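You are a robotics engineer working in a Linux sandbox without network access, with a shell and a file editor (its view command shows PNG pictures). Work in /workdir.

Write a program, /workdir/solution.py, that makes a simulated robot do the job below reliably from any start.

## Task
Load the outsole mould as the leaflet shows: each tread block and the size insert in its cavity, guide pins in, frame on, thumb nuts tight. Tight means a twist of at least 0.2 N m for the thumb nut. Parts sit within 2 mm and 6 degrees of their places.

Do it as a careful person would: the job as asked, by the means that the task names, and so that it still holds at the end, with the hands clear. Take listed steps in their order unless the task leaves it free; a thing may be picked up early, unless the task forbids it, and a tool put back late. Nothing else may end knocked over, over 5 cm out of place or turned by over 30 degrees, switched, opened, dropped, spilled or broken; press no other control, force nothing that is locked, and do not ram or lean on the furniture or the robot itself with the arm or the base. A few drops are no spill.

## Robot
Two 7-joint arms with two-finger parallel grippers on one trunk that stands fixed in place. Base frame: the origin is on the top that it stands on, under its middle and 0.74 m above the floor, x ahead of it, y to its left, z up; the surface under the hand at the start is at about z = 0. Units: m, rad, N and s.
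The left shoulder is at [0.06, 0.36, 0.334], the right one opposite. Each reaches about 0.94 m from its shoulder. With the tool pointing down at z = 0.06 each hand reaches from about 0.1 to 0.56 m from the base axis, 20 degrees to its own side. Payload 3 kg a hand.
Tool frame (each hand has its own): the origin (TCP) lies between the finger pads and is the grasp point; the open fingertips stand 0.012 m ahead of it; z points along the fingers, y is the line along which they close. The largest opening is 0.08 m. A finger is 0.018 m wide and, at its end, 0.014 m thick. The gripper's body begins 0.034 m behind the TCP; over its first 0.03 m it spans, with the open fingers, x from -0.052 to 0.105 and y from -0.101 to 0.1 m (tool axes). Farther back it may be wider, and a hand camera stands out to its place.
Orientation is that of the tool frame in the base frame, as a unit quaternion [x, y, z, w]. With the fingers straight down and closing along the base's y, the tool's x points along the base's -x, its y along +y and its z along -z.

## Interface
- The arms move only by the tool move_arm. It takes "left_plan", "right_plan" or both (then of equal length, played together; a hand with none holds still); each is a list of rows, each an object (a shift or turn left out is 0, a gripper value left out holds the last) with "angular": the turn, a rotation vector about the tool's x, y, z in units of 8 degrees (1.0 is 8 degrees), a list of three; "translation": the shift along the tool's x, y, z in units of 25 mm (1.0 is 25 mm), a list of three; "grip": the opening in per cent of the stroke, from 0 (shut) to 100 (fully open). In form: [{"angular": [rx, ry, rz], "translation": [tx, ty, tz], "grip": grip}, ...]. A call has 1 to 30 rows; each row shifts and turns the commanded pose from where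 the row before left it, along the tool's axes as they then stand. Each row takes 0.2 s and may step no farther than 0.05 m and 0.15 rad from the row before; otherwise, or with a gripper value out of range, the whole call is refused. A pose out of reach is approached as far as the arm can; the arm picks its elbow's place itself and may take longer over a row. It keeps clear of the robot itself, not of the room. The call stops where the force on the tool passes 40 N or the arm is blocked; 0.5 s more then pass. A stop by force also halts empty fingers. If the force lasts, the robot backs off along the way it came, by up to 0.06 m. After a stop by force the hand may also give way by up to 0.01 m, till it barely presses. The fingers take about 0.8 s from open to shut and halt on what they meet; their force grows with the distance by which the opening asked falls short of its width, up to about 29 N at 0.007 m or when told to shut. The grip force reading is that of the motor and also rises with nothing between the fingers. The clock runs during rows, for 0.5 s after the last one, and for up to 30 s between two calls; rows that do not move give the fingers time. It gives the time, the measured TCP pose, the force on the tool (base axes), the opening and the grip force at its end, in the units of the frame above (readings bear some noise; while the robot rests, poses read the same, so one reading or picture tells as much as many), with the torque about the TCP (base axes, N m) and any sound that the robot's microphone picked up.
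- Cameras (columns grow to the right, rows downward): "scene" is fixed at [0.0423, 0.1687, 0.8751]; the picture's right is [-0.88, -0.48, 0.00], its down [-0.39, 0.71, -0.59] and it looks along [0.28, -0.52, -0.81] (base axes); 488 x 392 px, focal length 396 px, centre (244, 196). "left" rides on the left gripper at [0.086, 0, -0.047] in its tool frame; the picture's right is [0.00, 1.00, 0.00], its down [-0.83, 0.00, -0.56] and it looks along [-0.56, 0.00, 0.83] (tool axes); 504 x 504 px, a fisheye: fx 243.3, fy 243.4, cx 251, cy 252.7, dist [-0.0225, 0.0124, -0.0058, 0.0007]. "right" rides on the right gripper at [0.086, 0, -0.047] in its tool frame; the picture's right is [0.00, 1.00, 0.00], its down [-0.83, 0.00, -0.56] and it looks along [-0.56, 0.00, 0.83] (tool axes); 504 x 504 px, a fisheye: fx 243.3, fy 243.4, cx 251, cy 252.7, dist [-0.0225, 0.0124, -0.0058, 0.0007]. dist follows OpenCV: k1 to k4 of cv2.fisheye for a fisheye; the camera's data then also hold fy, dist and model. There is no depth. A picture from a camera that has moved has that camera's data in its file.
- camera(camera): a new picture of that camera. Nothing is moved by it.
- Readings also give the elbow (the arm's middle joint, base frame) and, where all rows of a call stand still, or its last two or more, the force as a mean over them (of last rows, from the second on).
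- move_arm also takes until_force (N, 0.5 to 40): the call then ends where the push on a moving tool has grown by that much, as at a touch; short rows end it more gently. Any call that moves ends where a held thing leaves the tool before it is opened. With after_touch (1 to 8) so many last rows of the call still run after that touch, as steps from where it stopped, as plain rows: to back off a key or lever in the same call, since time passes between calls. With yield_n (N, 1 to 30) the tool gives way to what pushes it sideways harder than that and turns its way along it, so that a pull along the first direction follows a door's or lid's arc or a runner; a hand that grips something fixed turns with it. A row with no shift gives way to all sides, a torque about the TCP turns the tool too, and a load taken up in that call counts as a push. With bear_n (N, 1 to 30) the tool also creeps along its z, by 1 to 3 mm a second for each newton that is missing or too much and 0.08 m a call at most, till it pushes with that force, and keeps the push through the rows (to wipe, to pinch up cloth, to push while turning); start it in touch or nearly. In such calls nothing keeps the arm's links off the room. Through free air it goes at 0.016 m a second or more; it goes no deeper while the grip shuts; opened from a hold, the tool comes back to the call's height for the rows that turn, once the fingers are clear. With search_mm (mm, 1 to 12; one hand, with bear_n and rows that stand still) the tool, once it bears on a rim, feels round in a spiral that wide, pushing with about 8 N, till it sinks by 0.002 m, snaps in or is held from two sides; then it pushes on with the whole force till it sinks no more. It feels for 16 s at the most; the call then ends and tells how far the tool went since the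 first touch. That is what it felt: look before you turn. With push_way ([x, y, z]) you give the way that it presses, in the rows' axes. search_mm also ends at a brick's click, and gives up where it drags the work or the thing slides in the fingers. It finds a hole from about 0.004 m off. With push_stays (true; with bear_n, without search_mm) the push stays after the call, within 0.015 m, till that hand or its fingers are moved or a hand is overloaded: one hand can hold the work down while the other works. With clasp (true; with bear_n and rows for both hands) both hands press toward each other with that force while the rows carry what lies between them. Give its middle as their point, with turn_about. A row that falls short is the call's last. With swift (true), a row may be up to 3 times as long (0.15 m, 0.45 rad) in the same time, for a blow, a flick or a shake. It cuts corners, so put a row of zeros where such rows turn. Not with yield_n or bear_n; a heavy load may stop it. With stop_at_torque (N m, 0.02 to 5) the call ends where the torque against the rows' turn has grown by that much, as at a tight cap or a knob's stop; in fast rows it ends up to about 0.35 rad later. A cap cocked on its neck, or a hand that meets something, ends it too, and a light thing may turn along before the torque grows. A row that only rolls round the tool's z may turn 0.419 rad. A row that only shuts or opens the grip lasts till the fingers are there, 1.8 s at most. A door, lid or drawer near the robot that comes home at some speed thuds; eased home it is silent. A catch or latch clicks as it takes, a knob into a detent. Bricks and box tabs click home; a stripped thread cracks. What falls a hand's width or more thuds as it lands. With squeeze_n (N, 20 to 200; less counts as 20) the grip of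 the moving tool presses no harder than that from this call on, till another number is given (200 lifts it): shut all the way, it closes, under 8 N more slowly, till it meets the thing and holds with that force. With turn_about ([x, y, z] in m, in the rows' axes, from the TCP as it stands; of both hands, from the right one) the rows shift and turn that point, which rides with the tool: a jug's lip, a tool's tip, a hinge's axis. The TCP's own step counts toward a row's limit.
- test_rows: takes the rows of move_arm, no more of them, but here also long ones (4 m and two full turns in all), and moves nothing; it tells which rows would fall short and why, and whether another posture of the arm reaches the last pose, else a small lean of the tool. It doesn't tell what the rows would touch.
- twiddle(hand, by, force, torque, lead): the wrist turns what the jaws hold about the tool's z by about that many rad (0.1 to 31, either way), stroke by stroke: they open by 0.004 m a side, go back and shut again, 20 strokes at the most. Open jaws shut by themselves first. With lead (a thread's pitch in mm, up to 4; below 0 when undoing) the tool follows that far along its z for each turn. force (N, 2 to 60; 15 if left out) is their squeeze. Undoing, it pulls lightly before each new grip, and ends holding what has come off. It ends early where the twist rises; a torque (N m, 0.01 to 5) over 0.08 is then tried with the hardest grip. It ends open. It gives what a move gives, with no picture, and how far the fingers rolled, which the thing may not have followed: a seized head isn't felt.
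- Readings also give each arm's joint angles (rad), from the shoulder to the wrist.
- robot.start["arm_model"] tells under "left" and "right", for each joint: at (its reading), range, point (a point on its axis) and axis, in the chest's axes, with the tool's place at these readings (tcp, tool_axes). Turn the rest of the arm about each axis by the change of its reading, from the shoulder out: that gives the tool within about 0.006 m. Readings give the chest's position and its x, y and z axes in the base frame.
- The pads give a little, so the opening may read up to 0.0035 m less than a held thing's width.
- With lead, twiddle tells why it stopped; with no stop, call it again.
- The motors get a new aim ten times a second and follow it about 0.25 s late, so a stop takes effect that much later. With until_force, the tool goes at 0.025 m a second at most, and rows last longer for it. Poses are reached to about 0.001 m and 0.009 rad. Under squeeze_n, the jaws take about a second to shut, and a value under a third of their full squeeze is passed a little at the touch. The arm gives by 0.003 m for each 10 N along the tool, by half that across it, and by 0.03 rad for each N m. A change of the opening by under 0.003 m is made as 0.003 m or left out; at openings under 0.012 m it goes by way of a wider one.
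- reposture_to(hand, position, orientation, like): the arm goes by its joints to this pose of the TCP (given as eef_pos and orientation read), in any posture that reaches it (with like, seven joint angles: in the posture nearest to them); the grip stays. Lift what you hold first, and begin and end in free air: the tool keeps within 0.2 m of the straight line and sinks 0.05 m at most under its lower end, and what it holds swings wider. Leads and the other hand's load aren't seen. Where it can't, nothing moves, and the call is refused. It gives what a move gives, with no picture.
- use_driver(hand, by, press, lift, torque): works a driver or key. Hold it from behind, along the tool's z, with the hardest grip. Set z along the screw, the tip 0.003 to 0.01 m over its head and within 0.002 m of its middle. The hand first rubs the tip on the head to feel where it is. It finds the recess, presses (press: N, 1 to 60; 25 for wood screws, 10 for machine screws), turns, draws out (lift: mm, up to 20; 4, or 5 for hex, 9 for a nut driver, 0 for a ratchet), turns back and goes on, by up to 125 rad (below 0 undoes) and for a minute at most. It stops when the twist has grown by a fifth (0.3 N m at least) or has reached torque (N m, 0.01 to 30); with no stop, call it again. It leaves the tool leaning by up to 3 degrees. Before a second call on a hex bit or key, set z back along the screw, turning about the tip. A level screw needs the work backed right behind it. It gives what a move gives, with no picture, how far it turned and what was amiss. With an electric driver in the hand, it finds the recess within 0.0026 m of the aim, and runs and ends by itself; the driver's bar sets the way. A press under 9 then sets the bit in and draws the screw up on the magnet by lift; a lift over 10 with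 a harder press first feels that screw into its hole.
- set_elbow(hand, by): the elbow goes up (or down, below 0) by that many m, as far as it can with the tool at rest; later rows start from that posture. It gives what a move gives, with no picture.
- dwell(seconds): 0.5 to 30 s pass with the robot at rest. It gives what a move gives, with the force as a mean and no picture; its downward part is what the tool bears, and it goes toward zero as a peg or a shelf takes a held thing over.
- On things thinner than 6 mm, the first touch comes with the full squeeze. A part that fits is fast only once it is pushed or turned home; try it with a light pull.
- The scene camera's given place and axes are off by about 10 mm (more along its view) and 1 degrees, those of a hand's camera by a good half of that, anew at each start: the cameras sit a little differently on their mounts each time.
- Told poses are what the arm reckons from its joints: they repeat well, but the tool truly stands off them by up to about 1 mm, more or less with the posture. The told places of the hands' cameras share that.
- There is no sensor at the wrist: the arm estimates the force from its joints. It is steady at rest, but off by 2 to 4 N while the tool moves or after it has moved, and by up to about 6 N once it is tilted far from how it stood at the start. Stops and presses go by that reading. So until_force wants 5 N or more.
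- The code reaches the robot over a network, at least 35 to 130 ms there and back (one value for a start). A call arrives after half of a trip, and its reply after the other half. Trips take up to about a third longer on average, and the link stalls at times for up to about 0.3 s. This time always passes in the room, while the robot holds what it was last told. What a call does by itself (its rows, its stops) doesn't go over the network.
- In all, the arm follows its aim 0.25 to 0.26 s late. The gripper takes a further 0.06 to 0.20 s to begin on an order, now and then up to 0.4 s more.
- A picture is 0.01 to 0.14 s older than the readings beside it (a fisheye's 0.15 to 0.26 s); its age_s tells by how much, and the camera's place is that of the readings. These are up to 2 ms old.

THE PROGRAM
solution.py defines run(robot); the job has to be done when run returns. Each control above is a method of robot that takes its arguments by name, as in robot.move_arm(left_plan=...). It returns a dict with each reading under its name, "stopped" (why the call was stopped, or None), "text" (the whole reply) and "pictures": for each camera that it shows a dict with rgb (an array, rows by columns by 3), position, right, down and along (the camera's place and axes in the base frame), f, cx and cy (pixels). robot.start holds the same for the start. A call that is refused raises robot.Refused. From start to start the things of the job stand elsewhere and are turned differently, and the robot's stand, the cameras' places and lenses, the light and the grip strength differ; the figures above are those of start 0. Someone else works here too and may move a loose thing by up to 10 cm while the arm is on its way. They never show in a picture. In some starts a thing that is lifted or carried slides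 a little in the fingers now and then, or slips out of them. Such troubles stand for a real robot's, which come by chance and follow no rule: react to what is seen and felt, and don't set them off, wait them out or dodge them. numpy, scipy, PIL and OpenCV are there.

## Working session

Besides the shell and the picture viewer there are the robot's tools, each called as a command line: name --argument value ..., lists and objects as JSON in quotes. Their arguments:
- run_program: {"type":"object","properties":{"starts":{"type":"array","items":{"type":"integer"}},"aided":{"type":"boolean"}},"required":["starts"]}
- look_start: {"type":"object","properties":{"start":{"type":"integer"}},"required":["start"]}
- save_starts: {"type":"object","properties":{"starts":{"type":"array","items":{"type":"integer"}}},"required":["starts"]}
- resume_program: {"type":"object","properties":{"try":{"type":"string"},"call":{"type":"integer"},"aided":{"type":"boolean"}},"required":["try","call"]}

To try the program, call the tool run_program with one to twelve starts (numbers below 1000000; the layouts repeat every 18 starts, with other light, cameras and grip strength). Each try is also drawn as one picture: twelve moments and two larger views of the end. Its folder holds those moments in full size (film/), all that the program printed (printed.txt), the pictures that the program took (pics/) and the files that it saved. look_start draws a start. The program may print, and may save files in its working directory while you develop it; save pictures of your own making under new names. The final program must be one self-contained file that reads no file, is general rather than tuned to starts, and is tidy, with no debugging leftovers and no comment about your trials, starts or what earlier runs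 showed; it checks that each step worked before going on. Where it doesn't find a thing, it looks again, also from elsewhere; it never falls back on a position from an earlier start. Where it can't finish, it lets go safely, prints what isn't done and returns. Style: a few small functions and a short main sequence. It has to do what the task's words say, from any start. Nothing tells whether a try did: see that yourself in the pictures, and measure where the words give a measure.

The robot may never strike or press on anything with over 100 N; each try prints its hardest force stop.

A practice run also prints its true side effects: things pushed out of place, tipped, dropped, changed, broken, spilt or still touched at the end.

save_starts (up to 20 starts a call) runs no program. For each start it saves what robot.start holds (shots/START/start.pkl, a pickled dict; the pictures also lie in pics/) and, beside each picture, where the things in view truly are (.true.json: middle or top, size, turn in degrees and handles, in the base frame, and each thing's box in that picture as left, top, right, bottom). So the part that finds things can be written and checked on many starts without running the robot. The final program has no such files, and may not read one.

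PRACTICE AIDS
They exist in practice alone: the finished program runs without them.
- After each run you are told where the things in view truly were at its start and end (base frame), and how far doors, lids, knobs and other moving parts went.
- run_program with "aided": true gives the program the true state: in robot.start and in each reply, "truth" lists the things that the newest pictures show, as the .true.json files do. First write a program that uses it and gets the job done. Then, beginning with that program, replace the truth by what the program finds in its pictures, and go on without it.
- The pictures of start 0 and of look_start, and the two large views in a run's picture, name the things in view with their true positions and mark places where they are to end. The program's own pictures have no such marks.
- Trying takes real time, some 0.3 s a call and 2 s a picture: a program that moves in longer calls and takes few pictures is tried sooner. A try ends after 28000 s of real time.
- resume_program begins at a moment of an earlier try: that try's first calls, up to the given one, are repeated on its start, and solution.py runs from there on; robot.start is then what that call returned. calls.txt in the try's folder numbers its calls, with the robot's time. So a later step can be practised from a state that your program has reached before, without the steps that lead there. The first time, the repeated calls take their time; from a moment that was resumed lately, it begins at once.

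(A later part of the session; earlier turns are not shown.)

View /workdir/runs/040_start159/film.png

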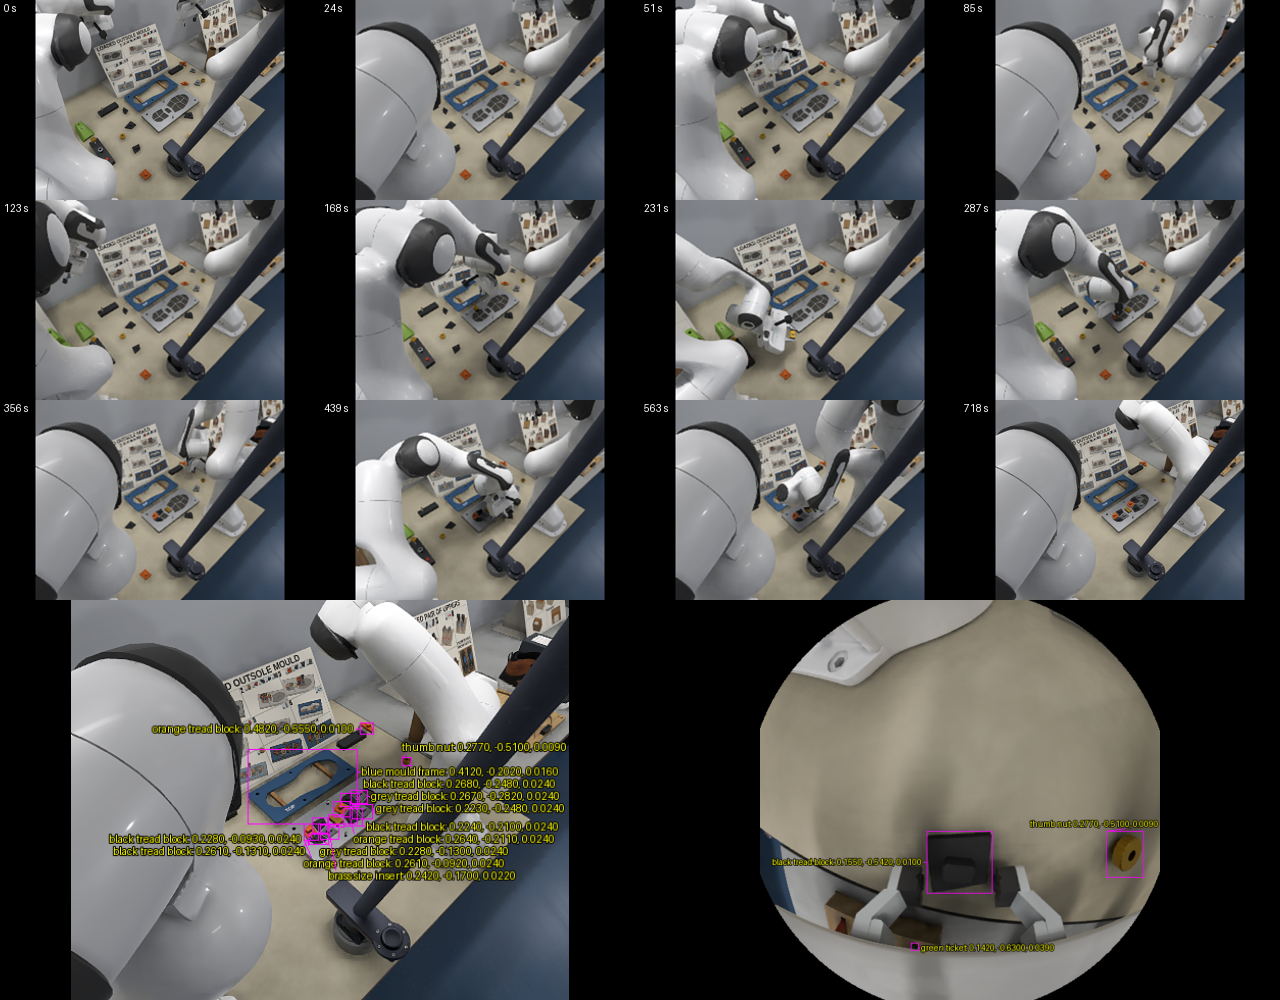

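```bash
cd /workdir && wc -l src/*.py && cat src/d_arms.py src/e_cell.py
```

```text
   186 src/a_geometry.py
   108 src/b_parts.py
   289 src/c_vision.py
   376 src/d_arms.py
   206 src/e_cell.py
   209 src/f_search.py
   229 src/g_handling.py
   228 src/h_moves.py
   148 src/i_frame.py
    14 src/y_debug.py
   128 src/z_main.py
  2121 total


# ---------------------------------------------------------------- arms

def beads(a, b, radius, count):
    return [np.append(p, radius) for p in np.linspace(a, b, count)]


HAND_BALLS = np.array(
    beads([-0.01, -0.091, -0.045], [-0.01, 0.091, -0.045], 0.011, 13)
    + beads([0.01, -0.091, -0.045], [0.01, 0.091, -0.045], 0.011, 13)
    + beads([0, -0.08, -0.065], [0, 0.08, -0.065], 0.023, 7) + beads([0, -0.08, -0.092], [0, 0.08, -0.092], 0.023, 7)
    + [[-0.041, y, z, 0.013] for y in (-0.009, 0.009) for z in (-0.055, -0.078)]
    + [[0.092, 0, -0.06, 0.024], [0.055, 0, -0.085, 0.012], [0, 0, -0.125, 0.045], [0, 0, -0.16, 0.046]])


def finger_balls(gap):
    tips = [[x, s * (gap / 2 + y), z, 0.004] for s in (-1, 1) for x in (-0.005, 0.005) for y in (0.004, 0.01)
            for z in (0.008, 0)]
    return np.array(tips + [[0, s * (gap / 2 + 0.014), -0.02, 0.012] for s in (-1, 1)])


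def hand_balls(T, gap):
    balls = np.vstack([finger_balls(gap), HAND_BALLS])
    return np.column_stack([apply(T, balls[:, :3]), balls[:, 3]])


def hand_screen(gap):
    """The hand's body and fingers as they block its camera's sight."""
    fingers = [layers(oblong(21, width, (0, s * (gap / MM / 2 + width / 2 - 0.5))), low, high) for s in (-1, 1)
               for width, low, high in ((17, -12, 13), (30, -40, -6))]
    return Solid(fingers + [layers(oblong(50, 210), -120, -31)], spacing=1000)


def solve_turn(axis, v, a, value, branch):
    """The turn of v about an axis that makes its product with a equal a value, and whether there is one."""
    along = dot(v, axis) * dot(a, axis)
    cos, sin = dot(a, v) - along, dot(a, np.cross(axis, v))
    ratio = (value - along) / np.hypot(cos, sin)
    return np.arctan2(sin, cos) + branch * np.arccos(ratio.clip(-1, 1)), abs(ratio) <= 1


def angle_about(axis, v, w):
    return np.arctan2(dot(axis, np.cross(v, w)), dot(v, w) - dot(v, axis) * dot(w, axis))


class Chain:
    """An arm's kinematics and its bulk as balls."""

    def __init__(self, model, chest):
        self.at = np.array(model["at"])
        self.low, self.high = np.array(model["range"]).T
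        self.least = np.maximum(self.low, [-9, -9, -2.0, 0.57, -1.65, 0.02, -9])
        self.most = np.minimum(self.high, [9, 9, 2.0, 9, 1.65, 9, 9])
        self.point = apply(chest, np.array(model["point"]))
        self.axis = unit(np.array(model["axis"]) @ chest[:3, :3].T)
        self.tool = chest @ pose(Rotation.from_matrix(np.transpose(model["tool_axes"])).as_matrix(), model["tcp"])
        self.foot = self.point[0] * [1, 1, 0]
        self.side = np.sign(self.foot[1])
        links = self.link_balls()
        self.balls = np.vstack(links)
        self.link = np.concatenate([[i] * len(balls) for i, balls in enumerate(links)])

    def link_balls(self):
        foot, (shoulder, bend, elbow, wrist) = self.foot, self.point[[1, 2, 3, 5]]
        a2, a4, a6 = -self.side * self.axis[[1, 3, 5]]
        upper, fore = unit(bend - shoulder), self.axis[4] * np.sign(self.axis[4] @ (wrist - elbow))
        neck, top = apply(self.tool, np.array([[0, 0, -0.207], [0, 0, -0.247]]))
        return [[[*foot + 0.03 * Z, 0.078], [*foot + 0.09 * Z, 0.066], [*foot + 0.03 * Z - 0.08 * X, 0.085]],
                beads(foot + 0.15 * Z, foot + 0.21 * Z, 0.058, 2)
                + beads(shoulder - 0.04 * a2 - 0.06 * Z, shoulder - 0.072 * a2, 0.058, 2),
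                beads(shoulder + 0.072 * a2, shoulder + 0.04 * a2 + 0.06 * upper, 0.058, 2)
                + beads(shoulder, shoulder + 0.19 * upper, 0.058, 4),
                beads(shoulder + 0.25 * upper, elbow + 0.055 * a4, 0.058, 2),
                beads(elbow - 0.055 * a4, wrist - 0.31 * fore, 0.058, 2),
                beads(wrist - 0.26 * fore, wrist - 0.21 * fore, 0.056, 2) + [[*wrist + 0.07 * a6, 0.055]]
                + beads(wrist - 0.15 * fore + 0.05 * a6, wrist - 0.06 * fore + 0.08 * a6, 0.04, 3),
                beads(wrist, neck, 0.05, 3) + [[*top, 0.045]],
                np.column_stack([apply(self.tool, HAND_BALLS[:, :3]), HAND_BALLS[:, 3]])]

    def joint(self, i, by):
        R = spin(self.axis[i], by)
        return pose(R, self.point[i] - R @ self.point[i])

    def frames(self, q):
        q = np.atleast_2d(q)
        T = [np.tile(np.eye(4), (len(q), 1, 1))]
        for i in range(7):
            T.append(T[-1] @ self.joint(i, q[:, i] - self.at[i]))
        return np.stack(T, 1)

    def forward(self, q):
        return self.frames(q)[:, 7] @ self.tool

    def centres(self, q):
        T = self.frames(q)[:, self.link]
        return rotated(T[..., :3, :3], self.balls[:, :3]) + T[..., :3, 3]

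    def postures(self, T, count=110):
        """Joint angles that put the tool at T, with the elbow and the wrist bent the usual way."""
        last, shoulder_branch = np.tile(np.linspace(self.low[6], self.high[6], count), 2), np.repeat([-1, 1], count)
        a, (shoulder, elbow, wrist) = self.axis, self.point[[1, 3, 5]]
        d = np.zeros((7, len(last)))
        d[6] = last - self.at[6]
        G = T @ inv(self.tool) @ self.joint(6, -d[6])
        R, upper, fore = G[:, :3, :3], shoulder - elbow, wrist - elbow
        v = rotated(R.transpose(0, 2, 1), shoulder - R @ wrist - G[:, :3, 3])
        d[3], spans = solve_turn(a[3], fore, upper, (upper @ upper + fore @ fore - dot(v, v)) / 2, -1)
        w = spin(a[3], -d[3]) @ upper - fore
        d[5], bends = solve_turn(a[5], v, a[4], w @ a[4], -self.side)
        d[4] = angle_about(a[4], rotated(spin(a[5], d[5]), v), w)
        R = R @ (spin(a[3], d[3]) @ spin(a[4], d[4]) @ spin(a[5], d[5])).transpose(0, 2, 1)
        d[1], _ = solve_turn(a[1], a[2], a[0], R @ a[2] @ a[0], shoulder_branch)
        d[0] = angle_about(a[0], spin(a[1], d[1]) @ a[2], R @ a[2])
        d[2] = angle_about(a[2], a[1], (spin(a[0], d[0]) @ spin(a[1], d[1])).transpose(0, 2, 1) @ R @ a[1])
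        q = self.low + (d.T + self.at - self.low) % (2 * np.pi)
        return q[spans & bends & (self.spare(q) > 0.03)]

    def spare(self, q):
        return np.minimum(q - self.least, self.most - q).min(-1)

    def strain(self, q):
        """How awkward postures are."""
        return 0.15 * (q[:, 2] ** 2 + q[:, 4] ** 2) + 0.03 / self.spare(q) + 0.1 / (q[:, 3] - 0.5)


def ball_gap(centres, radii, others, other_radii):
    squares = dot(centres, centres)[:, :, None] + dot(others, others)[:, None] - 2 * centres @ others.transpose(0, 2, 1)
    return (np.sqrt(abs(squares)) - radii[:, None] - other_radii).min((1, 2))


def box_gap(centres, radii, boxes):
    """The least distance of each set of balls from the boxes (pose, half sizes)."""
    back, half = inv(np.array([T for T, _ in boxes])), np.array([h for _, h in boxes])
    x, y, z = (abs(centres @ back[:, i, :3].T + back[:, i, 3]) - half[:, i] for i in range(3))
    outside = np.sqrt(np.maximum(x, 0) ** 2 + np.maximum(y, 0) ** 2 + np.maximum(z, 0) ** 2)
    return (np.where(outside > 0, outside, np.maximum(np.maximum(x, y), z)) - radii[:, None]).min((1, 2))


def rows_between(start, end, step, least=1):
    """Rows that take the tool straight from one pose to another."""
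    six = as_six(inv(start) @ end)
    roll = abs(six[:5]).max() < 1e-9
    six[:5] *= not roll
    count = int(np.ceil(max(np.linalg.norm(six[:3]) / step, np.linalg.norm(six[3:]) / (0.3 if roll else 0.14), least)))
    return [{"angular": (six[3:] / count / np.radians(8)).tolist(),
             "translation": (six[:3] / count @ nudge(six * i / count)[:3, :3] / 0.025).tolist()} for i in range(count)]


class Load(NamedTuple):
    """What a hand holds: the part, the way it was meant to be held and its pose in the tool's frame."""
    part: Part
    hold: tuple
    pose: np.ndarray


class Arm:
    """One arm with its gripper and camera.

    `aim` is the commanded pose, `hover` the pose from which it went down, `shunned` poses at which it failed."""

    def __init__(self, cell, name):
        start = cell.robot.start
        self.cell, self.name = cell, name
        self.chain = Chain(start["arm_model"][name], pose(np.transpose(start["chest axes"]), start["chest position"]))
        self.aim = self.tool
        self.mount = np.eye(4)
        view = View(start["pictures"][name])
        self.lens, self.dazzled = inv(self.chain.tool) @ view.told, view.dazzled
        self.load, self.hover, self.shunned, self.known = None, None, [], {}
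        q = self.chain.postures(pose(p=self.chain.foot) @ turn(Z, self.chain.side * 35) @ shift(0.36, 0, 0.36) @ DOWN)
        self.rest = q[self.chain.strain(q).argmin()]

    def reading(self, key):
        return np.array(self.cell.readings[f"{self.name}_{key}"])

    @property
    def tool(self):
        return pose(Rotation.from_quat(self.reading("orientation")).as_matrix(), self.reading("eef_pos"))

    @property
    def joints(self):
        return self.reading("joint angles")

    @property
    def gap(self):
        return float(self.reading("finger_gap"))

    @property
    def other(self):
        return next(arm for arm in self.cell.arms if arm is not self)

    def shun(self, T):
        self.shunned.append(T)
        self.known.clear()

    def look(self):
        picture = self.cell.robot.camera(camera=self.name)["pictures"][self.name]
        view = View(picture, self.mount)
        view.tool = view.told @ inv(self.lens)
        view.screens = hand_screen(self.gap).placed(view.tool)
        return view

    def look_from(self, q):
        """Take a picture from a posture; the view tells how to take it again."""
        self.cell.use(self)
        self.travel(q)
        view = self.look()
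        view.n = REC.n  #DBG
        view.again = functools.partial(self.look_from, q)
        return view

    def move(self, *targets, step=0.04, rest=0, gap=None, **stops):
        """Go straight through the poses; tells whether one of the stops asked for ended the move."""
        rows = [row for a, b in zip((self.aim, *targets), targets) for row in rows_between(a, b, step)] + [{}] * rest
        if gap is not None:
            rows[0]["grip"] = 100 * min(gap / STROKE, 1)
        self.aim = targets[-1]
        plans = ({f"{self.name}_plan": rows[i:i + 30]} for i in range(0, len(rows), 30))
        return any(self.cell.call("move_arm", **plan, **stops) for plan in plans)

    def feel(self, T, beyond=0.0, step=0.002):
        """Go down gently to a pose, or that much beyond it; gives how far above the pose the tool halts."""
        if self.move(shift(z=-beyond) @ T, step=step, until_force=TOUCH):
            self.aim = shift(z=self.tool[2, 3] - T[2, 3]) @ T
        return self.tool[2, 3] - T[2, 3]

    def grip(self, gap):
        """Open or shut the fingers, anew if a jolt halts them; gives their gap."""
        self.load, plan = None, {f"{self.name}_plan": [{"grip": 100 * min(gap / STROKE, 1)}]}
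        try:
            self.cell.call("move_arm", **plan)
        except Trouble:
            self.cell.call("move_arm", **plan)
        return self.gap

    def withdraw(self):
        """Leave the things on the table by the way that the tool came; an empty hand tries that only once."""
        hover, self.hover = self.hover, self.hover if self.load else None
        if hover is not None and np.linalg.norm(hover[:3, 3] - self.aim[:3, 3]) > 0.005:
            self.move(shift(z=min(LIFT, hover[2, 3] - self.aim[2, 3])) @ self.aim, pose(self.aim[:3, :3], hover[:3, 3]))
        self.hover = None

    def body_gap(self, q, beside):
        """How far postures keep from the robot's own body and from the other arm in the posture `beside`."""
        chain, twin = self.chain, self.other.chain
        centres, radii = chain.centres(q), chain.balls[:, 3]
        near, far, big = chain.link <= 2, chain.link >= 5, radii > 0.02
        own = ball_gap(centres[:, far], radii[far], centres[:, near], radii[near])
        both = ball_gap(centres[:, big], radii[big], twin.centres(beside)[:, big], radii[big])
        mast = box_gap(centres[:, ~near], radii[~near] + 0.015 * (chain.link[~near] < 7), MAST)
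        return np.minimum(np.minimum(own, both - 0.005) - BODY_MARGIN, mast - MAST_MARGIN)

    def room_gap(self, q, boxes):
        outer = self.chain.link >= 3
        return box_gap(self.chain.centres(q)[:, outer], self.chain.balls[outer, 3], boxes)

    def choices(self, T, beside):
        """The postures that put the tool at T clear of everything, and their costs."""
        key = T.round(6).tobytes() + beside.tobytes()
            q = self.chain.postures(T)
            q, gap = q[::1 + len(q) // 16], np.zeros(0)
            if len(q):
                gap = np.minimum(self.body_gap(q, beside), self.room_gap(q, self.cell.boxes()) - 0.003)
                fingers = hand_balls(T, SPREAD)[:-len(HAND_BALLS)]
                gap = np.minimum(gap, box_gap(fingers[None, :, :3], fingers[:, 3] + FINGER_MARGIN, MAST))
            failures = sum(np.all(np.less(apart(T, failed), (0.012, 12))) for failed in self.shunned)
            self.known[key] = q[gap > 0], self.chain.strain(q[gap > 0]) + 0.004 / (gap[gap > 0] + 0.002) + 5 * failures

    def postures_for(self, poses, beside=None):
        """The cost of the best way to reach the poses in turn and its joint angles at each of them."""
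        paths, cost = [], 0
        for T, other in zip(poses, itertools.repeat(self.other.rest) if beside is None else beside):
            q, here = self.choices(T, other)
            if not len(q):
                return np.inf, None
            if paths:
                jump = abs(paths[-1][:, None] - q).max(-1)
                nearest = jump.argmin(1)
                here, q = np.where(jump.min(1) < 0.6, here[nearest] + jump.min(1), np.inf), q[nearest]
            paths.append(q)
            cost = cost + here
            if not np.isfinite(cost).any():
                return np.inf, None
        best = np.argmin(cost + 0.03 * abs(paths[0] - self.joints).sum(1))
        return cost[best] / len(poses), np.array(paths)[:, best]

    def posture_for(self, poses):
        cost, path = self.postures_for(poses)
        return cost, None if path is None else path[0]

    def leeway(self, q, boxes):
        """For each posture the gaps to the robot, from the arm to the room, and from fingers and load to the room."""
        small, T = finger_balls(self.gap), self.chain.forward(q)
        if self.load:
            small = np.vstack([small, as_balls(apply(self.load.pose, self.load.part.solid.corners[::3]))])
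        centres = rotated(T[:, None, :3, :3], small[:, :3]) + T[:, None, :3, 3]
        return np.column_stack([self.body_gap(q, self.other.joints), self.room_gap(q, boxes),
                                box_gap(centres, small[:, 3], boxes)])

    def passable(self, a, b, boxes):
< truncated lines 316-318 >
...(q)), axis=1).max()
        if stray > 0.17 or tcp[:, 2].min() < min(tcp[0, 2], tcp[-1, 2]) - 0.035:
            return False
        gaps = self.leeway(q, boxes)
        share = np.linspace(0, 1, len(q))[:, None]
        run = 0.04 * abs(b - a).max()
        widening = np.minimum(gaps[0] + run * share, gaps[-1] + run * (1 - share)) - 0.003
        return bool((gaps >= np.minimum(widening, [0.0, 0.025, 0.012])).all())

    def waypoints(self, start, goal, boxes, attempt):
        """Free postures above and round the way between two postures; later attempts stray farther."""
        rng, nodes = self.cell.rng, [self.rest]
        for share, rise, out in itertools.product((0, 0.3, 0.5, 0.7, 1), (0.07, 0.14, 0.24), (0, 0.1)):
            between = start + share * (goal - start)
            T = self.chain.forward(between)[0]
            q = self.chain.postures(shift(*rise * Z + out * unit(T[:3, 3] * [1, 1, 0] - self.chain.foot)) @ T)
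            nodes += list(q[np.argsort(abs(q - between).sum(1))[:1]])
        nodes = np.array(nodes)
        scattered = nodes[rng.integers(len(nodes), size=120)] + rng.normal(0, 0.3 + 0.07 * attempt, (120, 7))
        nodes = np.vstack([nodes, scattered]) if attempt < 2 else scattered
        return nodes[(self.chain.spare(nodes) > 0.06) & (self.leeway(nodes, boxes) > [0.01, 0.035, 0.025]).all(1)]

    def route(self, goal, attempt):
        """Postures to pass through on the way to a goal posture, or None."""
        start, boxes = self.joints, self.cell.boxes() + [CLUTTER]
        if not attempt and self.passable(start, goal, boxes):
            return [goal]
        nodes = np.vstack([start, goal, self.waypoints(start, goal, boxes, attempt)])
        length = np.linalg.norm((nodes[:, None] - nodes) * [1, 1, 0.8, 0.8, 0.5, 0.5, 0.3], axis=-1) + 0.6
        length[0, 1] = np.inf
        checked = set()
        while len(checked) < 400:
            before = dijkstra(length, indices=0, return_predecessors=True)[1]
            if before[1] < 0:
                break
            way = [1]
            while way[0]:
                way.insert(0, before[way[0]])
            for i, j in zip(way, way[1:]):
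                if (i, j) not in checked and not self.passable(nodes[i], nodes[j], boxes):
                    length[i, j] = np.inf
                checked.add((i, j))
            if np.isfinite(length[way[:-1], way[1:]]).all():
                return list(nodes[way[1:]])
        return None

    def travel(self, goal):
        """Go by the joints to a posture, clear of everything known."""
        self.withdraw()
        for attempt in range(8):
            way = [] if abs(self.joints - goal).max() < 0.02 else self.route(goal, attempt)
            if way is not None and all(self.swing(q) for q in way):
                return
        self.shun(self.chain.forward(goal)[0])
        raise Trouble(f"the {self.name} arm finds no way")

    def approach(self, goal):
        """Travel to a posture from which the tool is to go down."""
        self.travel(goal)
        self.hover = self.aim

    def swing(self, q):
        T = self.chain.forward(q)[0]
        try:
            self.cell.call("reposture_to", hand=self.name, position=T[:3, 3].tolist(), like=q.tolist(),
                           orientation=Rotation.from_matrix(T[:3, :3]).as_quat().tolist())
        except self.cell.robot.Refused:
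            return False
        arrived = apart(self.tool, T)[0] < 0.004
        self.aim = T if arrived else self.tool
        return arrived


# ---------------------------------------------------------------- the workplace as the robot knows it

# Where a camera looks at the mould from: the hand's yaw, the distance and the point along the mould.
STANDPOINTS = [(0, 0.24, -0.08), (90, 0.19, 0.12), (180, 0.19, -0.08), (-90, 0.19, 0.12),
               (0, 0.19, 0.12), (60, 0.24, -0.08), (-60, 0.24, -0.08)]


class Cell:
    """The robot, its latest readings and where things were last seen."""

    def __init__(self, robot):
        self.robot, self.readings = robot, dict(robot.start)
        self.rng = np.random.default_rng(0)
        self.arms = [Arm(self, name) for name in ("left", "right")]
        self.active = self.arms[1]
        self.feet = np.vstack([arm.chain.balls[arm.chain.link == 0] for arm in self.arms])
        self.mould = self.leaflet = None
        self.overview = []
        self.fillings = [cavity_part(name, colour, outline) for name, (_, colour, outline) in CAVITIES.items()]
        self.pins = [guide_pin(f"{end} guide pin", hole) for end, hole in zip(("heel", "toe"), PIN_HOLES)]
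        self.frame = Part("frame", "blue", FRAME, (0, 0, 20), 0, FRAME_BULK)
        self.nuts = [thumb_nut(f"{side} thumb nut", stud) for side, stud in zip(("far", "near"), STUDS)]
        self.parts = self.fillings + self.pins + [self.frame] + self.nuts

    def call(self, control, **arguments):
        """Use a control; tells whether a stop that was asked for ended it. Any other stop is trouble."""
        reply = getattr(self.robot, control)(**arguments)
        self.readings.update(reply)
        stopped = reply["stopped"] or ""
        trouble = "" if "asked" in stopped or "until_force" in arguments and "force" in stopped else stopped
        for arm in self.arms:
            arm.known.clear()
            if f"{arm.name} hand out of reach" in reply["text"]:
                arm.shun(arm.aim)
                arm.aim, trouble = arm.tool, f"the {arm.name} arm falls short"
            if "force" in trouble and f"{arm.name}_plan" in arguments:
                arm.shun(arm.aim)
            if stopped and (f"{arm.name}_plan" in arguments or arguments.get("hand") == arm.name):
                arm.aim = arm.tool
            if arm.load and (arm.gap < 3 * MM or f"({arm.name} hand): the held thing left" in stopped):
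                arm.load.part.lose(arm.tool[:3, 3])
                arm.load, trouble = None, f"it slipped out of the {arm.name} hand"
                print('   SLIP at', (apply(inv(self.mould), arm.tool[:3, 3]) * 1000).round(), 'call', REC.n)  #DBG
        if trouble:
            raise Trouble(trouble)
        return bool(stopped)

    def boxes(self):
        """What the arms have to keep clear of."""
        if self.mould is None:
            return [(shift(z=-0.3), (2, 2, 0.5)), (shift(1.0, 0, 0), (0.42, 2, 0.27))]
        leaflet, half = (self.mould @ shift(y=0.352), 0.27) if self.leaflet is None else (self.leaflet, 0.214)
        board = leaflet @ shift(y=-0.099) @ turn(X, -28) @ shift(0, 0.065, 0.15), (half, 0.065, 0.155)
        return [TABLE, board] + [(self.mould @ T, half) for T, half in NEIGHBOURS.boxes]

    def pieces(self, but=None):
        """The low things on the table as convex pieces, leaving out one part or solid."""
        things = [(MOULD, self.mould), (FITTINGS, self.mould)] + [(p.bulk, p.pose) for p in self.parts if p is not but]
        return [piece for solid, T in things if T is not None and solid is not but for piece in solid.placed(T)]

    def clearance(self, T, gap, part):
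        """How far a hand at T with that gap between its fingers keeps from all on the table but the part."""
        balls = hand_balls(T, gap)
        centres, radii = balls[None, :, :3], balls[:, 3]
        margins = np.where(np.arange(len(balls))[::-1] < len(HAND_BALLS), BODY_MARGIN - 2 * MM, FINGER_MARGIN)
        room = min(box_gap(centres, radii, self.boxes()[1:] + MAST)[0] - 2 * MM,
                   ball_gap(centres, radii + margins, self.feet[None, :, :3], self.feet[:, 3])[0])
        return min(room, piece_gaps(self.pieces(part), balls).min()) if room > 0 else room

    def in_workplace(self, point):
        u, v, _ = apply(inv(self.mould), point)
        return (abs(u) < 0.5 and -0.28 < v and box_gap(point[None, None], np.zeros(1), self.boxes()[1:] + MAST)[0] > 0
                and (np.linalg.norm(self.feet[:, :3] - point, axis=1) > self.feet[:, 3] + 0.01).all())

    def on_mould(self, part):
        return part.middle is not None and bool((abs(apply(inv(self.mould), part.middle)[:2]) < (0.16, 0.075)).all())

    def stand_under(self, part, point, within):
        """Where a pin would stand in a stand close to a point, if the part is a pin and there is such a stand."""
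        near = [T for T in self.mould @ PIN_STANDS if np.linalg.norm(apply(inv(T), point)[:2]) < within]
        return near[0] if near and part in self.pins else None

    def kin(self, colour):
        return [part for part in self.parts if part.colour == colour and not part.done]

    def use(self, arm):
        """Make room for an arm by sending the other to its rest."""
        if abs(arm.other.joints - arm.other.rest).max() > 0.3:
            arm.other.travel(arm.other.rest)
        self.active = arm

    def peek(self, point, distance, arms=None, yaws=range(0, 360, 30), tilts=(19, 0, 35), aslants=(19,), unlike=()):
        """Take a picture of a point from the handiest pose at that distance, from another side than some views.

        The line of sight is aslant of the fingers; the first of the tilts and of the aslants is preferred."""
        options = []
        for arm, yaw, tilt, aslant in itertools.product(arms or self.arms, yaws, tilts, aslants):
            T = turn(Z, yaw) @ turn(Y, tilt) @ DOWN
            sight = apply(T @ turn(Y, -aslant), Z)
            T[:3, 3] = point - apply(T, arm.lens[:3, 3]) - distance * sight
            likeness = max([sight @ unit(point - view.eye) for view in unlike] + [0.6])
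            cost, q = arm.posture_for([T]) if likeness < 0.9 else (np.inf, None)
            if np.isfinite(cost) and arm.leeway(q, self.boxes())[0, 2] > 0.02:
                cost += 0.1 * abs(q - arm.joints).sum() + (arm is not self.active) + 8 * likeness + 20 * arm.dazzled
                options.append((cost + 0.01 * abs(tilt - tilts[0]) + 0.02 * abs(aslant - aslants[0]), arm, q))
        for _, arm, q in sorted(options, key=lambda option: option[0])[:3]:
            with contextlib.suppress(Trouble):
                return arm.look_from(q)
        return None


def spot_pattern(view, feature, drawing, yaws, near=None):
    """The pose at the mould's top level at which a drawing (outlines and values) best fits a picture's feature."""
    size, (middle, half) = 3 * MM, (view.eye, 0.5) if near is None else (near, 0.24)
    flat, seen, grid = rectify(view, view.rgb, np.append(middle[:2], PLATE_TOP), half, size)
    tone = np.log(flat.clip(0) + 12) @ np.float32(feature)
    tone = cv2.GaussianBlur(np.where(seen, tone - np.median(tone[seen]), 0), (0, 0), 1)
    places = []
    for yaw in yaws:
        pattern = np.zeros((121, 121), np.float32)
        for outline, value in drawing:
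            corners = outline @ turn(Z, yaw)[:2, :2].T * MM / size + 60
            cv2.fillPoly(pattern, [np.round(corners * 16).astype(np.int32)], value, shift=4)
        plate = abs(pattern)
        match, mean, square = (cv2.matchTemplate(t, k / plate.sum(), cv2.TM_CCORR) for t, k in (
            (tone, pattern - plate * pattern.sum() / plate.sum()), (tone, plate), (tone ** 2, plate)))
        match /= np.sqrt((square - mean ** 2).clip(0) + 0.02)
        row, column = np.unravel_index(match.argmax(), match.shape)
        places.append((match.max(), shift(*grid[row + 60, column + 60, :2]) @ turn(Z, yaw)))
    return max(places, key=lambda place: place[0])[1]


def spot_mould(view, yaws, near=None):
    """The mould's pose in one picture, by the pattern of its dark cavities, and how well it fits."""
    T = spot_pattern(view, (1 / 3,) * 3, [(PLATE, 1)] + [(c[2], -1) for c in CAVITIES.values()], yaws, near)
    sight = (view.eye - T[:3, 3]) / view.eye[2]
    fits = [(shift(*sight * rise) @ T, 0) for rise in np.arange(-36, 37, 6) * MM]
    for _ in range(2):
        fits = [fit(MOULD, guess, [view], (8, 8, 8, 1, 1, 2), (5, 4, 3, 2, 1.5)) for guess, _ in fits]
        fits = sorted(fits, key=lambda f: -f[1])[:3]
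    return fits[0][0], fits[0][1] * (1.4 if view.dazzled else 1)


def spot_frame(views):
    """The frame's pose, by its blue rails in the first of the views, and how well it fits them all."""
    T = spot_pattern(views[0], (-1, 0, 1), [(oblong(330, 160), -1), (PLATE, 1), (OPENING, -1)], range(0, 360, 3))
    sight = (views[0].eye - T[:3, 3]) / views[0].eye[2]
    guesses = [shift(*sight * (z - 12) * MM + 12 * MM * Z) @ T for z in (0, 12, 24, 36)]
    leans = [turn(X, roll) @ turn(Y, pitch) for roll in (0, 8, -8, 16, -16) for pitch in (0, 6, -6)]
    for slack, tilts in (((5, 5, 2, 1, 0.5, 2), leans[:1]), ((5, 5, 5, 4, 2, 2), leans)):
        fits = [fit(FRAME, guess @ tilt, views, slack, (6, 4, 3, 2, 1.5)) for tilt in tilts for guess in guesses]
        T, share = max(fits, key=lambda f: f[1])
        if share > 0.7:
            break
    return T, share


def level(T, z=0.0):
    return shift(T[0, 3], T[1, 3], z) @ turn(Z, heading(T))


def find_mould(cell):
    for arm in cell.arms:
        arm.move(shift(-0.06, 0, max(0.36 - arm.aim[2, 3], 0)) @ arm.aim)
    for y in (-0.2, 0.2, -0.45, 0.0, 0.45):
        view = cell.peek(np.array([0.28, y, 0]), 0.4)
        T, share = spot_mould(view, range(0, 360, 4)) if view else (None, 0)
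        if share > 0.5:
            cell.mould = level(T)
            return
    raise Trouble("the mould is not to be seen")


def calibrate(cell, arm, trust):
    """Work out how the arm's camera truly sits, from pictures of the mould taken from several sides.

    `trust` weighs the place that the mould is thought to have so far."""
    corners = raised(oblong(0.2, 0.1), PLATE_TOP)
    seen, x, weights = [], np.zeros(9), np.array([0.03] * 6 + [trust, trust, 0.3 * trust])

    def mould(x):
        return cell.mould @ nudge([x[6], x[7], 0, 0, 0, x[8]])

    def misses(x):
        return np.concatenate([(apply(told @ nudge(x[:6]), local) - apply(mould(x), corners)).ravel()
                               for told, local in seen] + [weights * x])

    for count, (yaw, distance, along) in enumerate(STANDPOINTS):
        if count >= 4 and len(seen) >= 3:
            break
        points = (apply(cell.mould, np.array([-u * arm.chain.side, 0, PLATE_TOP])) for u in (along, 0.0, 0.1))
        view = next(filter(None, (cell.peek(p, distance, [arm], (yaw, yaw - 30, yaw + 30)) for p in points)), None)
        yaws = heading(cell.mould) + np.array([-2, 0, 2])
        T, share = spot_mould(view, yaws, cell.mould[:3, 3]) if view else (None, 0)
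        print('   view', yaw, round(share, 2))  #DBG
        if share > 0.62:
            seen.append((view.told, apply(inv(view.pose) @ T, corners)))
            x = least_squares(misses, x, x_scale=0.01).x
            arm.mount = nudge(x[:6])
    if len(seen) < 2:
        raise Trouble(f"the {arm.name} camera does not see the mould")
    print(arm.name, len(seen), 'mount', (x * 1000).round(1), 'rms', (misses(x).std() * 1000).round(2))  #DBG
    cell.mould = mould(x)
    print('mould', cell.mould[:2, 3] * 1000, heading(cell.mould))  #DBG
```

```bash
cd /workdir && cat src/g_handling.py src/z_main.py
```

```text
# ---------------------------------------------------------------- planning how to hold and move a part

TILTS = (0, 15, -12, 28, -22, 38, 48)
TOPPLE = 30


class Hold(NamedTuple):
    """A way to grip a part: the tool's pose in the part's frame, the width gripped and how poor a way it is.

    Where shutting the fingers draws the part over, `outcome` is the hold that this ends in."""
    tool: np.ndarray
    width: float
    cost: float
    outcome: tuple = None


def hand_pose(point, yaw, tilt):
    """The tool at a point, fingers down but for a tilt about the closing line (camera up when above 0)."""
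    return shift(*point) @ turn(Z, yaw) @ DOWN @ turn(Y, tilt)


def touching(T, point):
    """The tool turned as at T with the lowest spot of its shut fingertips on a point."""
    tips = apply(T, FINGERTIPS)
    return shift(*point - tips[tips[:, 2] < tips[:, 2].min() + 1.5 * MM].mean(0)) @ T


def hold_on(part, floor, yaw, tilt, aside=0.0):
    """A grip from the top, with the fingertips above a floor and aside by a share of the way to the part's end."""
    points = np.vstack([part.solid.corners, part.solid.points])
    x, y, _ = (points[points[:, 2] > floor] @ turn(Z, yaw)[:3, :3]).T
    along = (x.min() + x.max()) / 2 + aside * (np.ptp(x) / 2 - 2 * MM)
    waist, y = np.ptp(y[abs(x - along) < 4 * MM]), y[abs(x - along) < 9 * MM]
    dip = 5 * MM * np.cos(np.radians(tilt)) + 9 * MM * np.sin(np.radians(abs(tilt)))
    T = turn(Z, yaw) @ hand_pose((along, (y.min() + y.max()) / 2, floor + dip), 0, tilt) @ shift(z=-7 * MM)
    cost = 0.3 * (np.ptp(y) > np.ptp(x) + MM) + 0.6 * (yaw % 90 > 0) + abs(tilt) / 25
    return Hold(T, np.ptp(y), cost + abs(aside) * (9 - 8 * waist / np.ptp(y)))


def holds(part, yaw_step=90):
    """The ways to grip a part from its top, best first; only square ones serve to put it in its place."""
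    ways = itertools.product(part.yaws(yaw_step), TILTS)
    return sorted((hold_on(part, part.floor, *way) for way in ways), key=lambda hold: hold.cost)


def cramped_holds(part, rng, count=12000):
    """A sample of grips for a tight corner: near the part's end, or begun off centre with the fingers wide open."""
    ways = zip(rng.choice((part.floor, 3 * MM), count), rng.uniform(0, 360 * (not part.round), count),
               rng.uniform(-28, 60, count), rng.choice((0, 0, 0.5, -0.5, 0.8, -0.8, 1, -1), count))
    return [Hold(hold.tool @ shift(y=by), hold.width + 2 * abs(by), hold.cost + abs(by) / 0.02, hold)
            for hold in (hold_on(part, *way) for way in ways) if hold.width < STROKE - SPREAD
            for by in np.array([0, -0.5, 0.5]) * (STROKE - SPREAD - hold.width)]


def alike(part, T):
    """The poses that are as good as T."""
    return [T @ turn(Z, yaw) for yaw in range(0, 360, 20 if part.round and upright(T) else 360)]


class Reach(NamedTuple):
    """A way to a part: its cost, the part's pose, and the tool's pose and the posture where the approach begins."""
    cost: float = np.inf
    at: np.ndarray = None
    hover: np.ndarray = None
    posture: np.ndarray = None
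    sweep: float = 0


def cheapest(*ways):
    return min(ways, key=lambda way: way[0])


def lead_ins(arm, near):
    """Straight ways down to a pose and their costs: along the fingers, from off the robot's feet, from any side."""
    feet = 0, arm.chain.foot, arm.other.chain.foot
    outward = unit(min((near[:3, 3] * (X + Y) - foot for foot in feet), key=np.linalg.norm))
    yield 0, [near @ shift(z=-0.05), near]
    yield 0.3, [shift(*0.045 * outward + 0.02 * Z) @ near, near]
    for aside in raised(circle(0.08, corners=8), 0.03):
        yield 1, [shift(*share * aside) @ near for share in (1, 0.5, 0)]


def reach(cell, arm, part, hold, poses):
    """The best way for an arm to hold a part at one of the poses."""
    best = Reach()
    for at in poses:
        T = at @ hold.tool
        room = cell.clearance(T, hold.width + SPREAD, part)
        if room > 0.5 * MM and np.isfinite(arm.posture_for([T, shift(z=LIFT) @ T])[0]):
            for extra, way in lead_ins(arm, shift(z=LIFT) @ T):
                cost, q = arm.posture_for(way + [T])
                best = cheapest(best, Reach(cost + extra + 0.6 * MM / room, at, way[0], q))
                if cost < 1 + 10 * extra:
                    break
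    return best


def turning(cell, arm, part, hold):
    """The best way for an arm to hold a nut on its stud with room to turn it to and fro."""
    poses = [cell.mould @ part.place @ turn(Z, -yaw) for yaw in range(0, 720, 15)]
    free = 2 * [cell.clearance(at @ hold.tool, hold.width + SPREAD, part) > 0.5 * MM
                and np.isfinite(arm.posture_for([at @ hold.tool])[0]) for at in poses[:24]]
    best = Reach()
    for steps in (12, 9, 6, 3):
        for first in range(0, 24, 1 + steps // 6):
            if all(free[first:first + steps + 1]) and 4 / steps < best.cost:
                near = shift(z=LIFT) @ poses[first] @ hold.tool
                stroke = [at @ hold.tool for at in poses[first:first + steps:2] + [poses[first + steps]]]
                cost, q = arm.posture_for([near @ shift(z=-0.05), near] + stroke)
                best = cheapest(best, Reach(cost + 4 / steps, poses[first], near @ shift(z=-0.05), q, 15 * steps))
    return best


def finishes(cell, part):
    """The arms and holds that can set a part in its place, cheapest first: cost, arm, hold, reach."""
    ways, goals = [], alike(part, cell.mould @ part.place)
    for hold, arm in itertools.product(holds(part), cell.arms):
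        if hold.cost < min([way[0] for way in ways], default=np.inf) + (0 if part in cell.nuts else 1):
            end = turning(cell, arm, part, hold) if part in cell.nuts else reach(cell, arm, part, hold, goals)
            ways.append((hold.cost + end.cost, arm, hold, end))
    return sorted((way for way in ways if np.isfinite(way[0])), key=lambda way: way[0])


def direct_plan(cell, part, start, ways, limit):
    """The best plan under a cost limit that takes a part from a pose to its place: cost, arm, hold, both reaches."""
    best = (limit,)
    for cost, arm, hold, end in ways:
        if cost + 0.4 < best[0]:
            begin = reach(cell, arm, part, hold, alike(part, start))
            best = cheapest(best, (cost + begin.cost + 0.2 * (arm is not cell.active), arm, hold, begin, end))
    return best[1:]


def set_down(part, tool):
    """The most upright pose in which a part, held with the tool at a pose in its frame, can be left at the origin."""
    poses = DOWN @ turn(Y, np.arange(-28, 69 if part.colour == "steel" else 61)) @ inv(tool)
    T = poses[poses[:, 2, 2].argmax()]
    if part.colour == "steel" and slant(T) > 4:
        T = poses[abs(poses[:, 2, 2]).argmin()]
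    hand = (hand_balls(T @ tool, 0) @ [0, 0, 1, -1]).min()
    return shift(*-apply(T, part.solid.centre) * [1, 1, 0] - min(part.solid.lowest(T), hand - 3.5 * MM) * Z) @ T


def odd_holds(part, at, cramped):
    """The ways to grip a part that is not upright; the cheap ones let it be turned far toward upright."""
    axis, core, points, found = at[:3, 2], apply(at, part.core), apply(at, part.solid.points), []
    highest = points[:, 2].max() - 5 * MM if cramped else core[2] - 2 * MM
    step, rises, asides = (10, (0, 4, 8, 13, 19), (0, 8, -8)) if cramped else (30, (0, 4, 8), (0,))
    for yaw, tilt, rise, aside in itertools.product(range(0, 360, step), (-25, -22, -15, 0, 15, 30, 45), rises, asides):
        T = hand_pose(core, np.degrees(np.arctan2(axis[1], axis[0])) + yaw, tilt) @ shift(aside * MM, 0, -3 * MM)
        tips = (hand_balls(T, 0) @ [0, 0, 1, -1])[:16].min()
        raise_by = max(points[:, 2].min() + 0.6 * MM - tips, 0) + rise * MM
        T = shift(z=raise_by) @ T
        x, y, z = apply(inv(T), points).T
        between = (abs(x) < 9 * MM) & (z < 12 * MM)
        if between.any() and tips + raise_by < highest and np.ptp(y[between]) < STROKE - SPREAD:
            x, y, z = x[between], y[between], z[between]
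            tool = inv(at) @ T @ shift(y=(y.min() + y.max()) / 2)
            gain = (slant(at) - slant(set_down(part, tool))) / min(slant(at), 80)
            skew = abs(np.sin(np.radians(2 * yaw))) * np.hypot(*axis[:2])
            cost = 3 * (1 - gain) + skew + abs(tilt) / 200 + rise / 6
            cost = cost / 3 + abs(aside) / 8 + squint(x, y, z) / (2 * MM) if cramped else cost
            found.append(Hold(tool, np.ptp(y), cost))
    return found


def squint(x, y, z):
    """How far the spots at which two pads would touch some points (in the tool's axes) are from facing each other."""
    one, other = (np.column_stack([x, z])[abs(y - side) < 1 * MM] for side in (y.min(), y.max()))
    return np.linalg.norm(one[:, None] - other, axis=-1).min()


def grips(cell, part, at, cramped=False):
    """The ways to lift a part from a pose, however it then sits in the fingers, best first: hold, turnover."""
    if upright(at):
        found = [(hold, np.eye(4)) for hold in (cramped_holds(part, cell.rng) if cramped else holds(part, 15))]
    else:
        found = [(hold, over) for over in part.turnovers for hold in odd_holds(part, at @ over, cramped)]
    return sorted(found, key=lambda grip: grip[0].cost)


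def pickups(cell, part, at, options):
    """The arms and those of the grips that can lift a part from a pose, cheapest first: cost, arm, hold, reach."""
    ways = []
    for (hold, over), arm in itertools.product(options, cell.arms):
        if hold.cost < min([way[0] for way in ways], default=np.inf) + 0.6:
            begin = reach(cell, arm, part, hold, alike(part, at @ over))
            ways += [(hold.cost + begin.cost, arm, hold, begin)] * bool(np.isfinite(begin.cost))
    return sorted(ways, key=lambda way: way[0])


def free_spots(cell, part):
    """Places on the table with room round them, away from where the part lies but on its way to the mould."""
    spots = apply(cell.mould, MM * np.array([(u, v, 10) for u in range(-360, 370, 30) for v in range(-150, 200, 30)]))
    pieces = cell.pieces() + NEIGHBOURS.placed(cell.mould)
    pieces += [] if cell.frame.pose is None else FRAME.placed(cell.frame.pose)
    room = np.array([piece_gaps(pieces, np.append(spot, 0)[None]).min() for spot in spots])
    for T in cell.arms[0].shunned + cell.arms[1].shunned:
        room = np.minimum(room, np.linalg.norm(spots - T[:3, 3], axis=1))
    goal = apply(cell.mould, part.place[:3, 3])
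    way = np.linalg.norm(spots - part.middle, axis=1) + np.linalg.norm(spots - goal, axis=1) - 4 * room.clip(0, 0.08)
    return [spots[i] * [1, 1, 0] for i in np.argsort(way) if room[i] > 0.045]


def landings(cell, part, arm, hold, limit):
    """The reaches under a cost limit by which an arm can set a held part down on a free spot."""
    lying = set_down(part, hold.tool)
    for spot, yaw in itertools.product(free_spots(cell, part)[:60], range(0, 360, 45)):
        end = reach(cell, arm, part, hold, [shift(*spot) @ turn(Z, yaw) @ lying])
        if end.cost < limit:
            yield end


def relay_plan(cell, part, ways, cramped):
    """A plan that moves a part to a free spot, if possible a handy one for its next move: arm, hold, both reaches."""
    starts = pickups(cell, part, part.pose, grips(cell, part, part.pose, cramped))[:6]
    for slack, (_, arm, hold, begin) in itertools.product((1.2, 2.5, np.inf), starts):
        lying = set_down(part, (hold.outcome or hold).tool)
        further = grips(cell, part, lying)[:6] if slant(lying) > TOPPLE else []
        for end in landings(cell, part, arm, hold.outcome or hold, slack + 0.5):
            if further:
                handy = any(way[3].cost < slack for way in pickups(cell, part, end.at, further))
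            else:
                handy = not ways or direct_plan(cell, part, level(end.at), ways, ways[0][0] + slack + 0.2)
            if handy or slack == np.inf:
                return arm, hold, begin, end
    return ()


# ---------------------------------------------------------------- the job

def move_on(cell, part, ways, cramped):
    """Move a part to its place if one of the ways can take it there, else to a free spot; tells whether it could."""
    direct = ways and upright(part.pose) and not cramped and direct_plan(cell, part, part.pose, ways, ways[0][0] + 2.5)
    plan = direct or relay_plan(cell, part, ways, cramped)
    if plan:
        arm, hold, begin, end = plan
        print('  ', 'direct' if direct else 'relay', part.name, arm.name, 'tilt', round(slant(begin.at @ hold.tool @ DOWN)), round(slant(end.at @ hold.tool @ DOWN)), 'slant', round(slant(begin.at)), round(slant(end.at)), 'width', round(hold.width * 1000), f'{hold.cost:.1f} {begin.cost:.1f} {end.cost:.1f}', end.sweep or '')  #DBG
        take(cell, part, arm, hold, begin)
        if direct:
            (start_thread if part in cell.nuts else insert)(cell, arm, end)
        else:
            set_aside(arm, end)
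    return bool(plan)


def neighbours(cell, part, point):
    """The other loose parts close to a point, nearest first."""
    loose = [(np.linalg.norm(other.middle - point), other) for other in cell.fillings + cell.nuts
             if other is not part and other.pose is not None and not other.done]
    return [other for distance, other in sorted(loose, key=lambda near: near[0]) if distance < 0.1]


def advance_frame(cell):
    """Load the frame; if the hands have no room at its ends, slide it or move aside what lies there."""
    frame = cell.frame
    plan = frame_plan(cell, frame.pose)
    if plan:
        return load_frame(cell, plan)
    plan = slide_plan(cell, frame.pose)
    if plan:
        return slide_frame(cell, *plan)
    near = [other for rail in END_RAILS for other in neighbours(cell, frame, apply(frame.pose, rail))]
    if not any(move_on(cell, other, (), cramped) for cramped in (False, True) for other in near):
        frame.lose()
        raise Trouble("it is out of reach")


def advance(cell, part):
    """Make one move toward loading a part; loose parts that lie on the mould or in the way go first."""
    if part.turned:
        return tighten(cell, part)
    for other in cell.parts:
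        if other is not part and other.last is not None:
            with contextlib.suppress(Trouble):
                find(cell, other)
    strays = [other for other in cell.parts if not (other in (part, cell.frame) or other.done) and cell.on_mould(other)]
    if not strays and part in cell.fillings + cell.pins:
        fell_home(cell, part)
    part = strays[0] if strays else part
    find(cell, part)
    if part is cell.frame:
        return advance_frame(cell)
    if part.done:
        return
    ways = () if strays else finishes(cell, part)
    crowded = part.middle if ways or strays else apply(cell.mould, part.place[:3, 3])
    movers = [(part, ways)] * bool(ways or strays) + [(other, ()) for other in neighbours(cell, part, crowded)]
    if not any(move_on(cell, *mover, cramped) for mover in movers for cramped in (False, True)):
        part.lose()
        raise Trouble("it is out of reach")


def let_go(cell, arm):
    """Put down what a hand holds: on a free spot if it can get there, else on whatever is below it."""
    if arm.load and arm.load.part is not cell.frame:
        for end in itertools.islice(landings(cell, arm.load.part, arm, arm.load.hold, 3), 0, 30, 10):
            with contextlib.suppress(Trouble):
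                if arm.load:
                    set_aside(arm, end)
    if arm.load:
        part, _, held = arm.load
        with contextlib.suppress(Trouble):
            arm.feel(shift(z=-part.solid.lowest(arm.aim @ held)) @ arm.aim, step=0.005)
        part.lose(apply(arm.tool @ held, part.solid.centre))
    if arm.load or arm.gap > 3 * MM and arm.reading("grasp_force") > 8:
        arm.grip(arm.gap + SPREAD)


def load(cell, part):
    """Bring a part to its place, with fresh tries where something goes wrong."""
    for _ in range(30):
        mark(cell, part.name)  #DBG
        try:
            advance(cell, part)
        except Trouble as trouble:
            print(f"{part.name}: {trouble}")
            for arm in cell.arms:
                let_go(cell, arm)
        if part.done or part.stuck:
            break
    if not part.done:
        raise Trouble(f"the {part.name} could not be loaded")


def stand_clear(cell):
    for arm in (cell.active, cell.active.other):
        with contextlib.suppress(Trouble):
            let_go(cell, arm)
            arm.travel(arm.rest)
            arm.grip(STROKE)


def carry_on(cell):  #DBG
    try:  #DBG
        for part in cell.parts:  #DBG
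            if not part.done: load(cell, part)  #DBG
    except Trouble as trouble:  #DBG
        print(f"Stopped: {trouble}.")  #DBG
    stand_clear(cell)  #DBG
    print("Not done:", ", ".join(part.name for part in cell.parts if not part.done) or "nothing")  #DBG
def run(robot):
    cell = Cell(robot)
    try:
        find_mould(cell)
        for arm, trust in zip(cell.arms[::-1], (0.03, 0.6)):
            calibrate(cell, arm, trust)
        survey(cell)
        for part in cell.parts:
            load(cell, part)
    except (Trouble, robot.Refused) as trouble:
        print(f"Stopped: {trouble}.")
    mark(cell, 'end')  #DBG
    stand_clear(cell)
    print("Not done:", ", ".join(part.name for part in cell.parts if not part.done) or "nothing")
```

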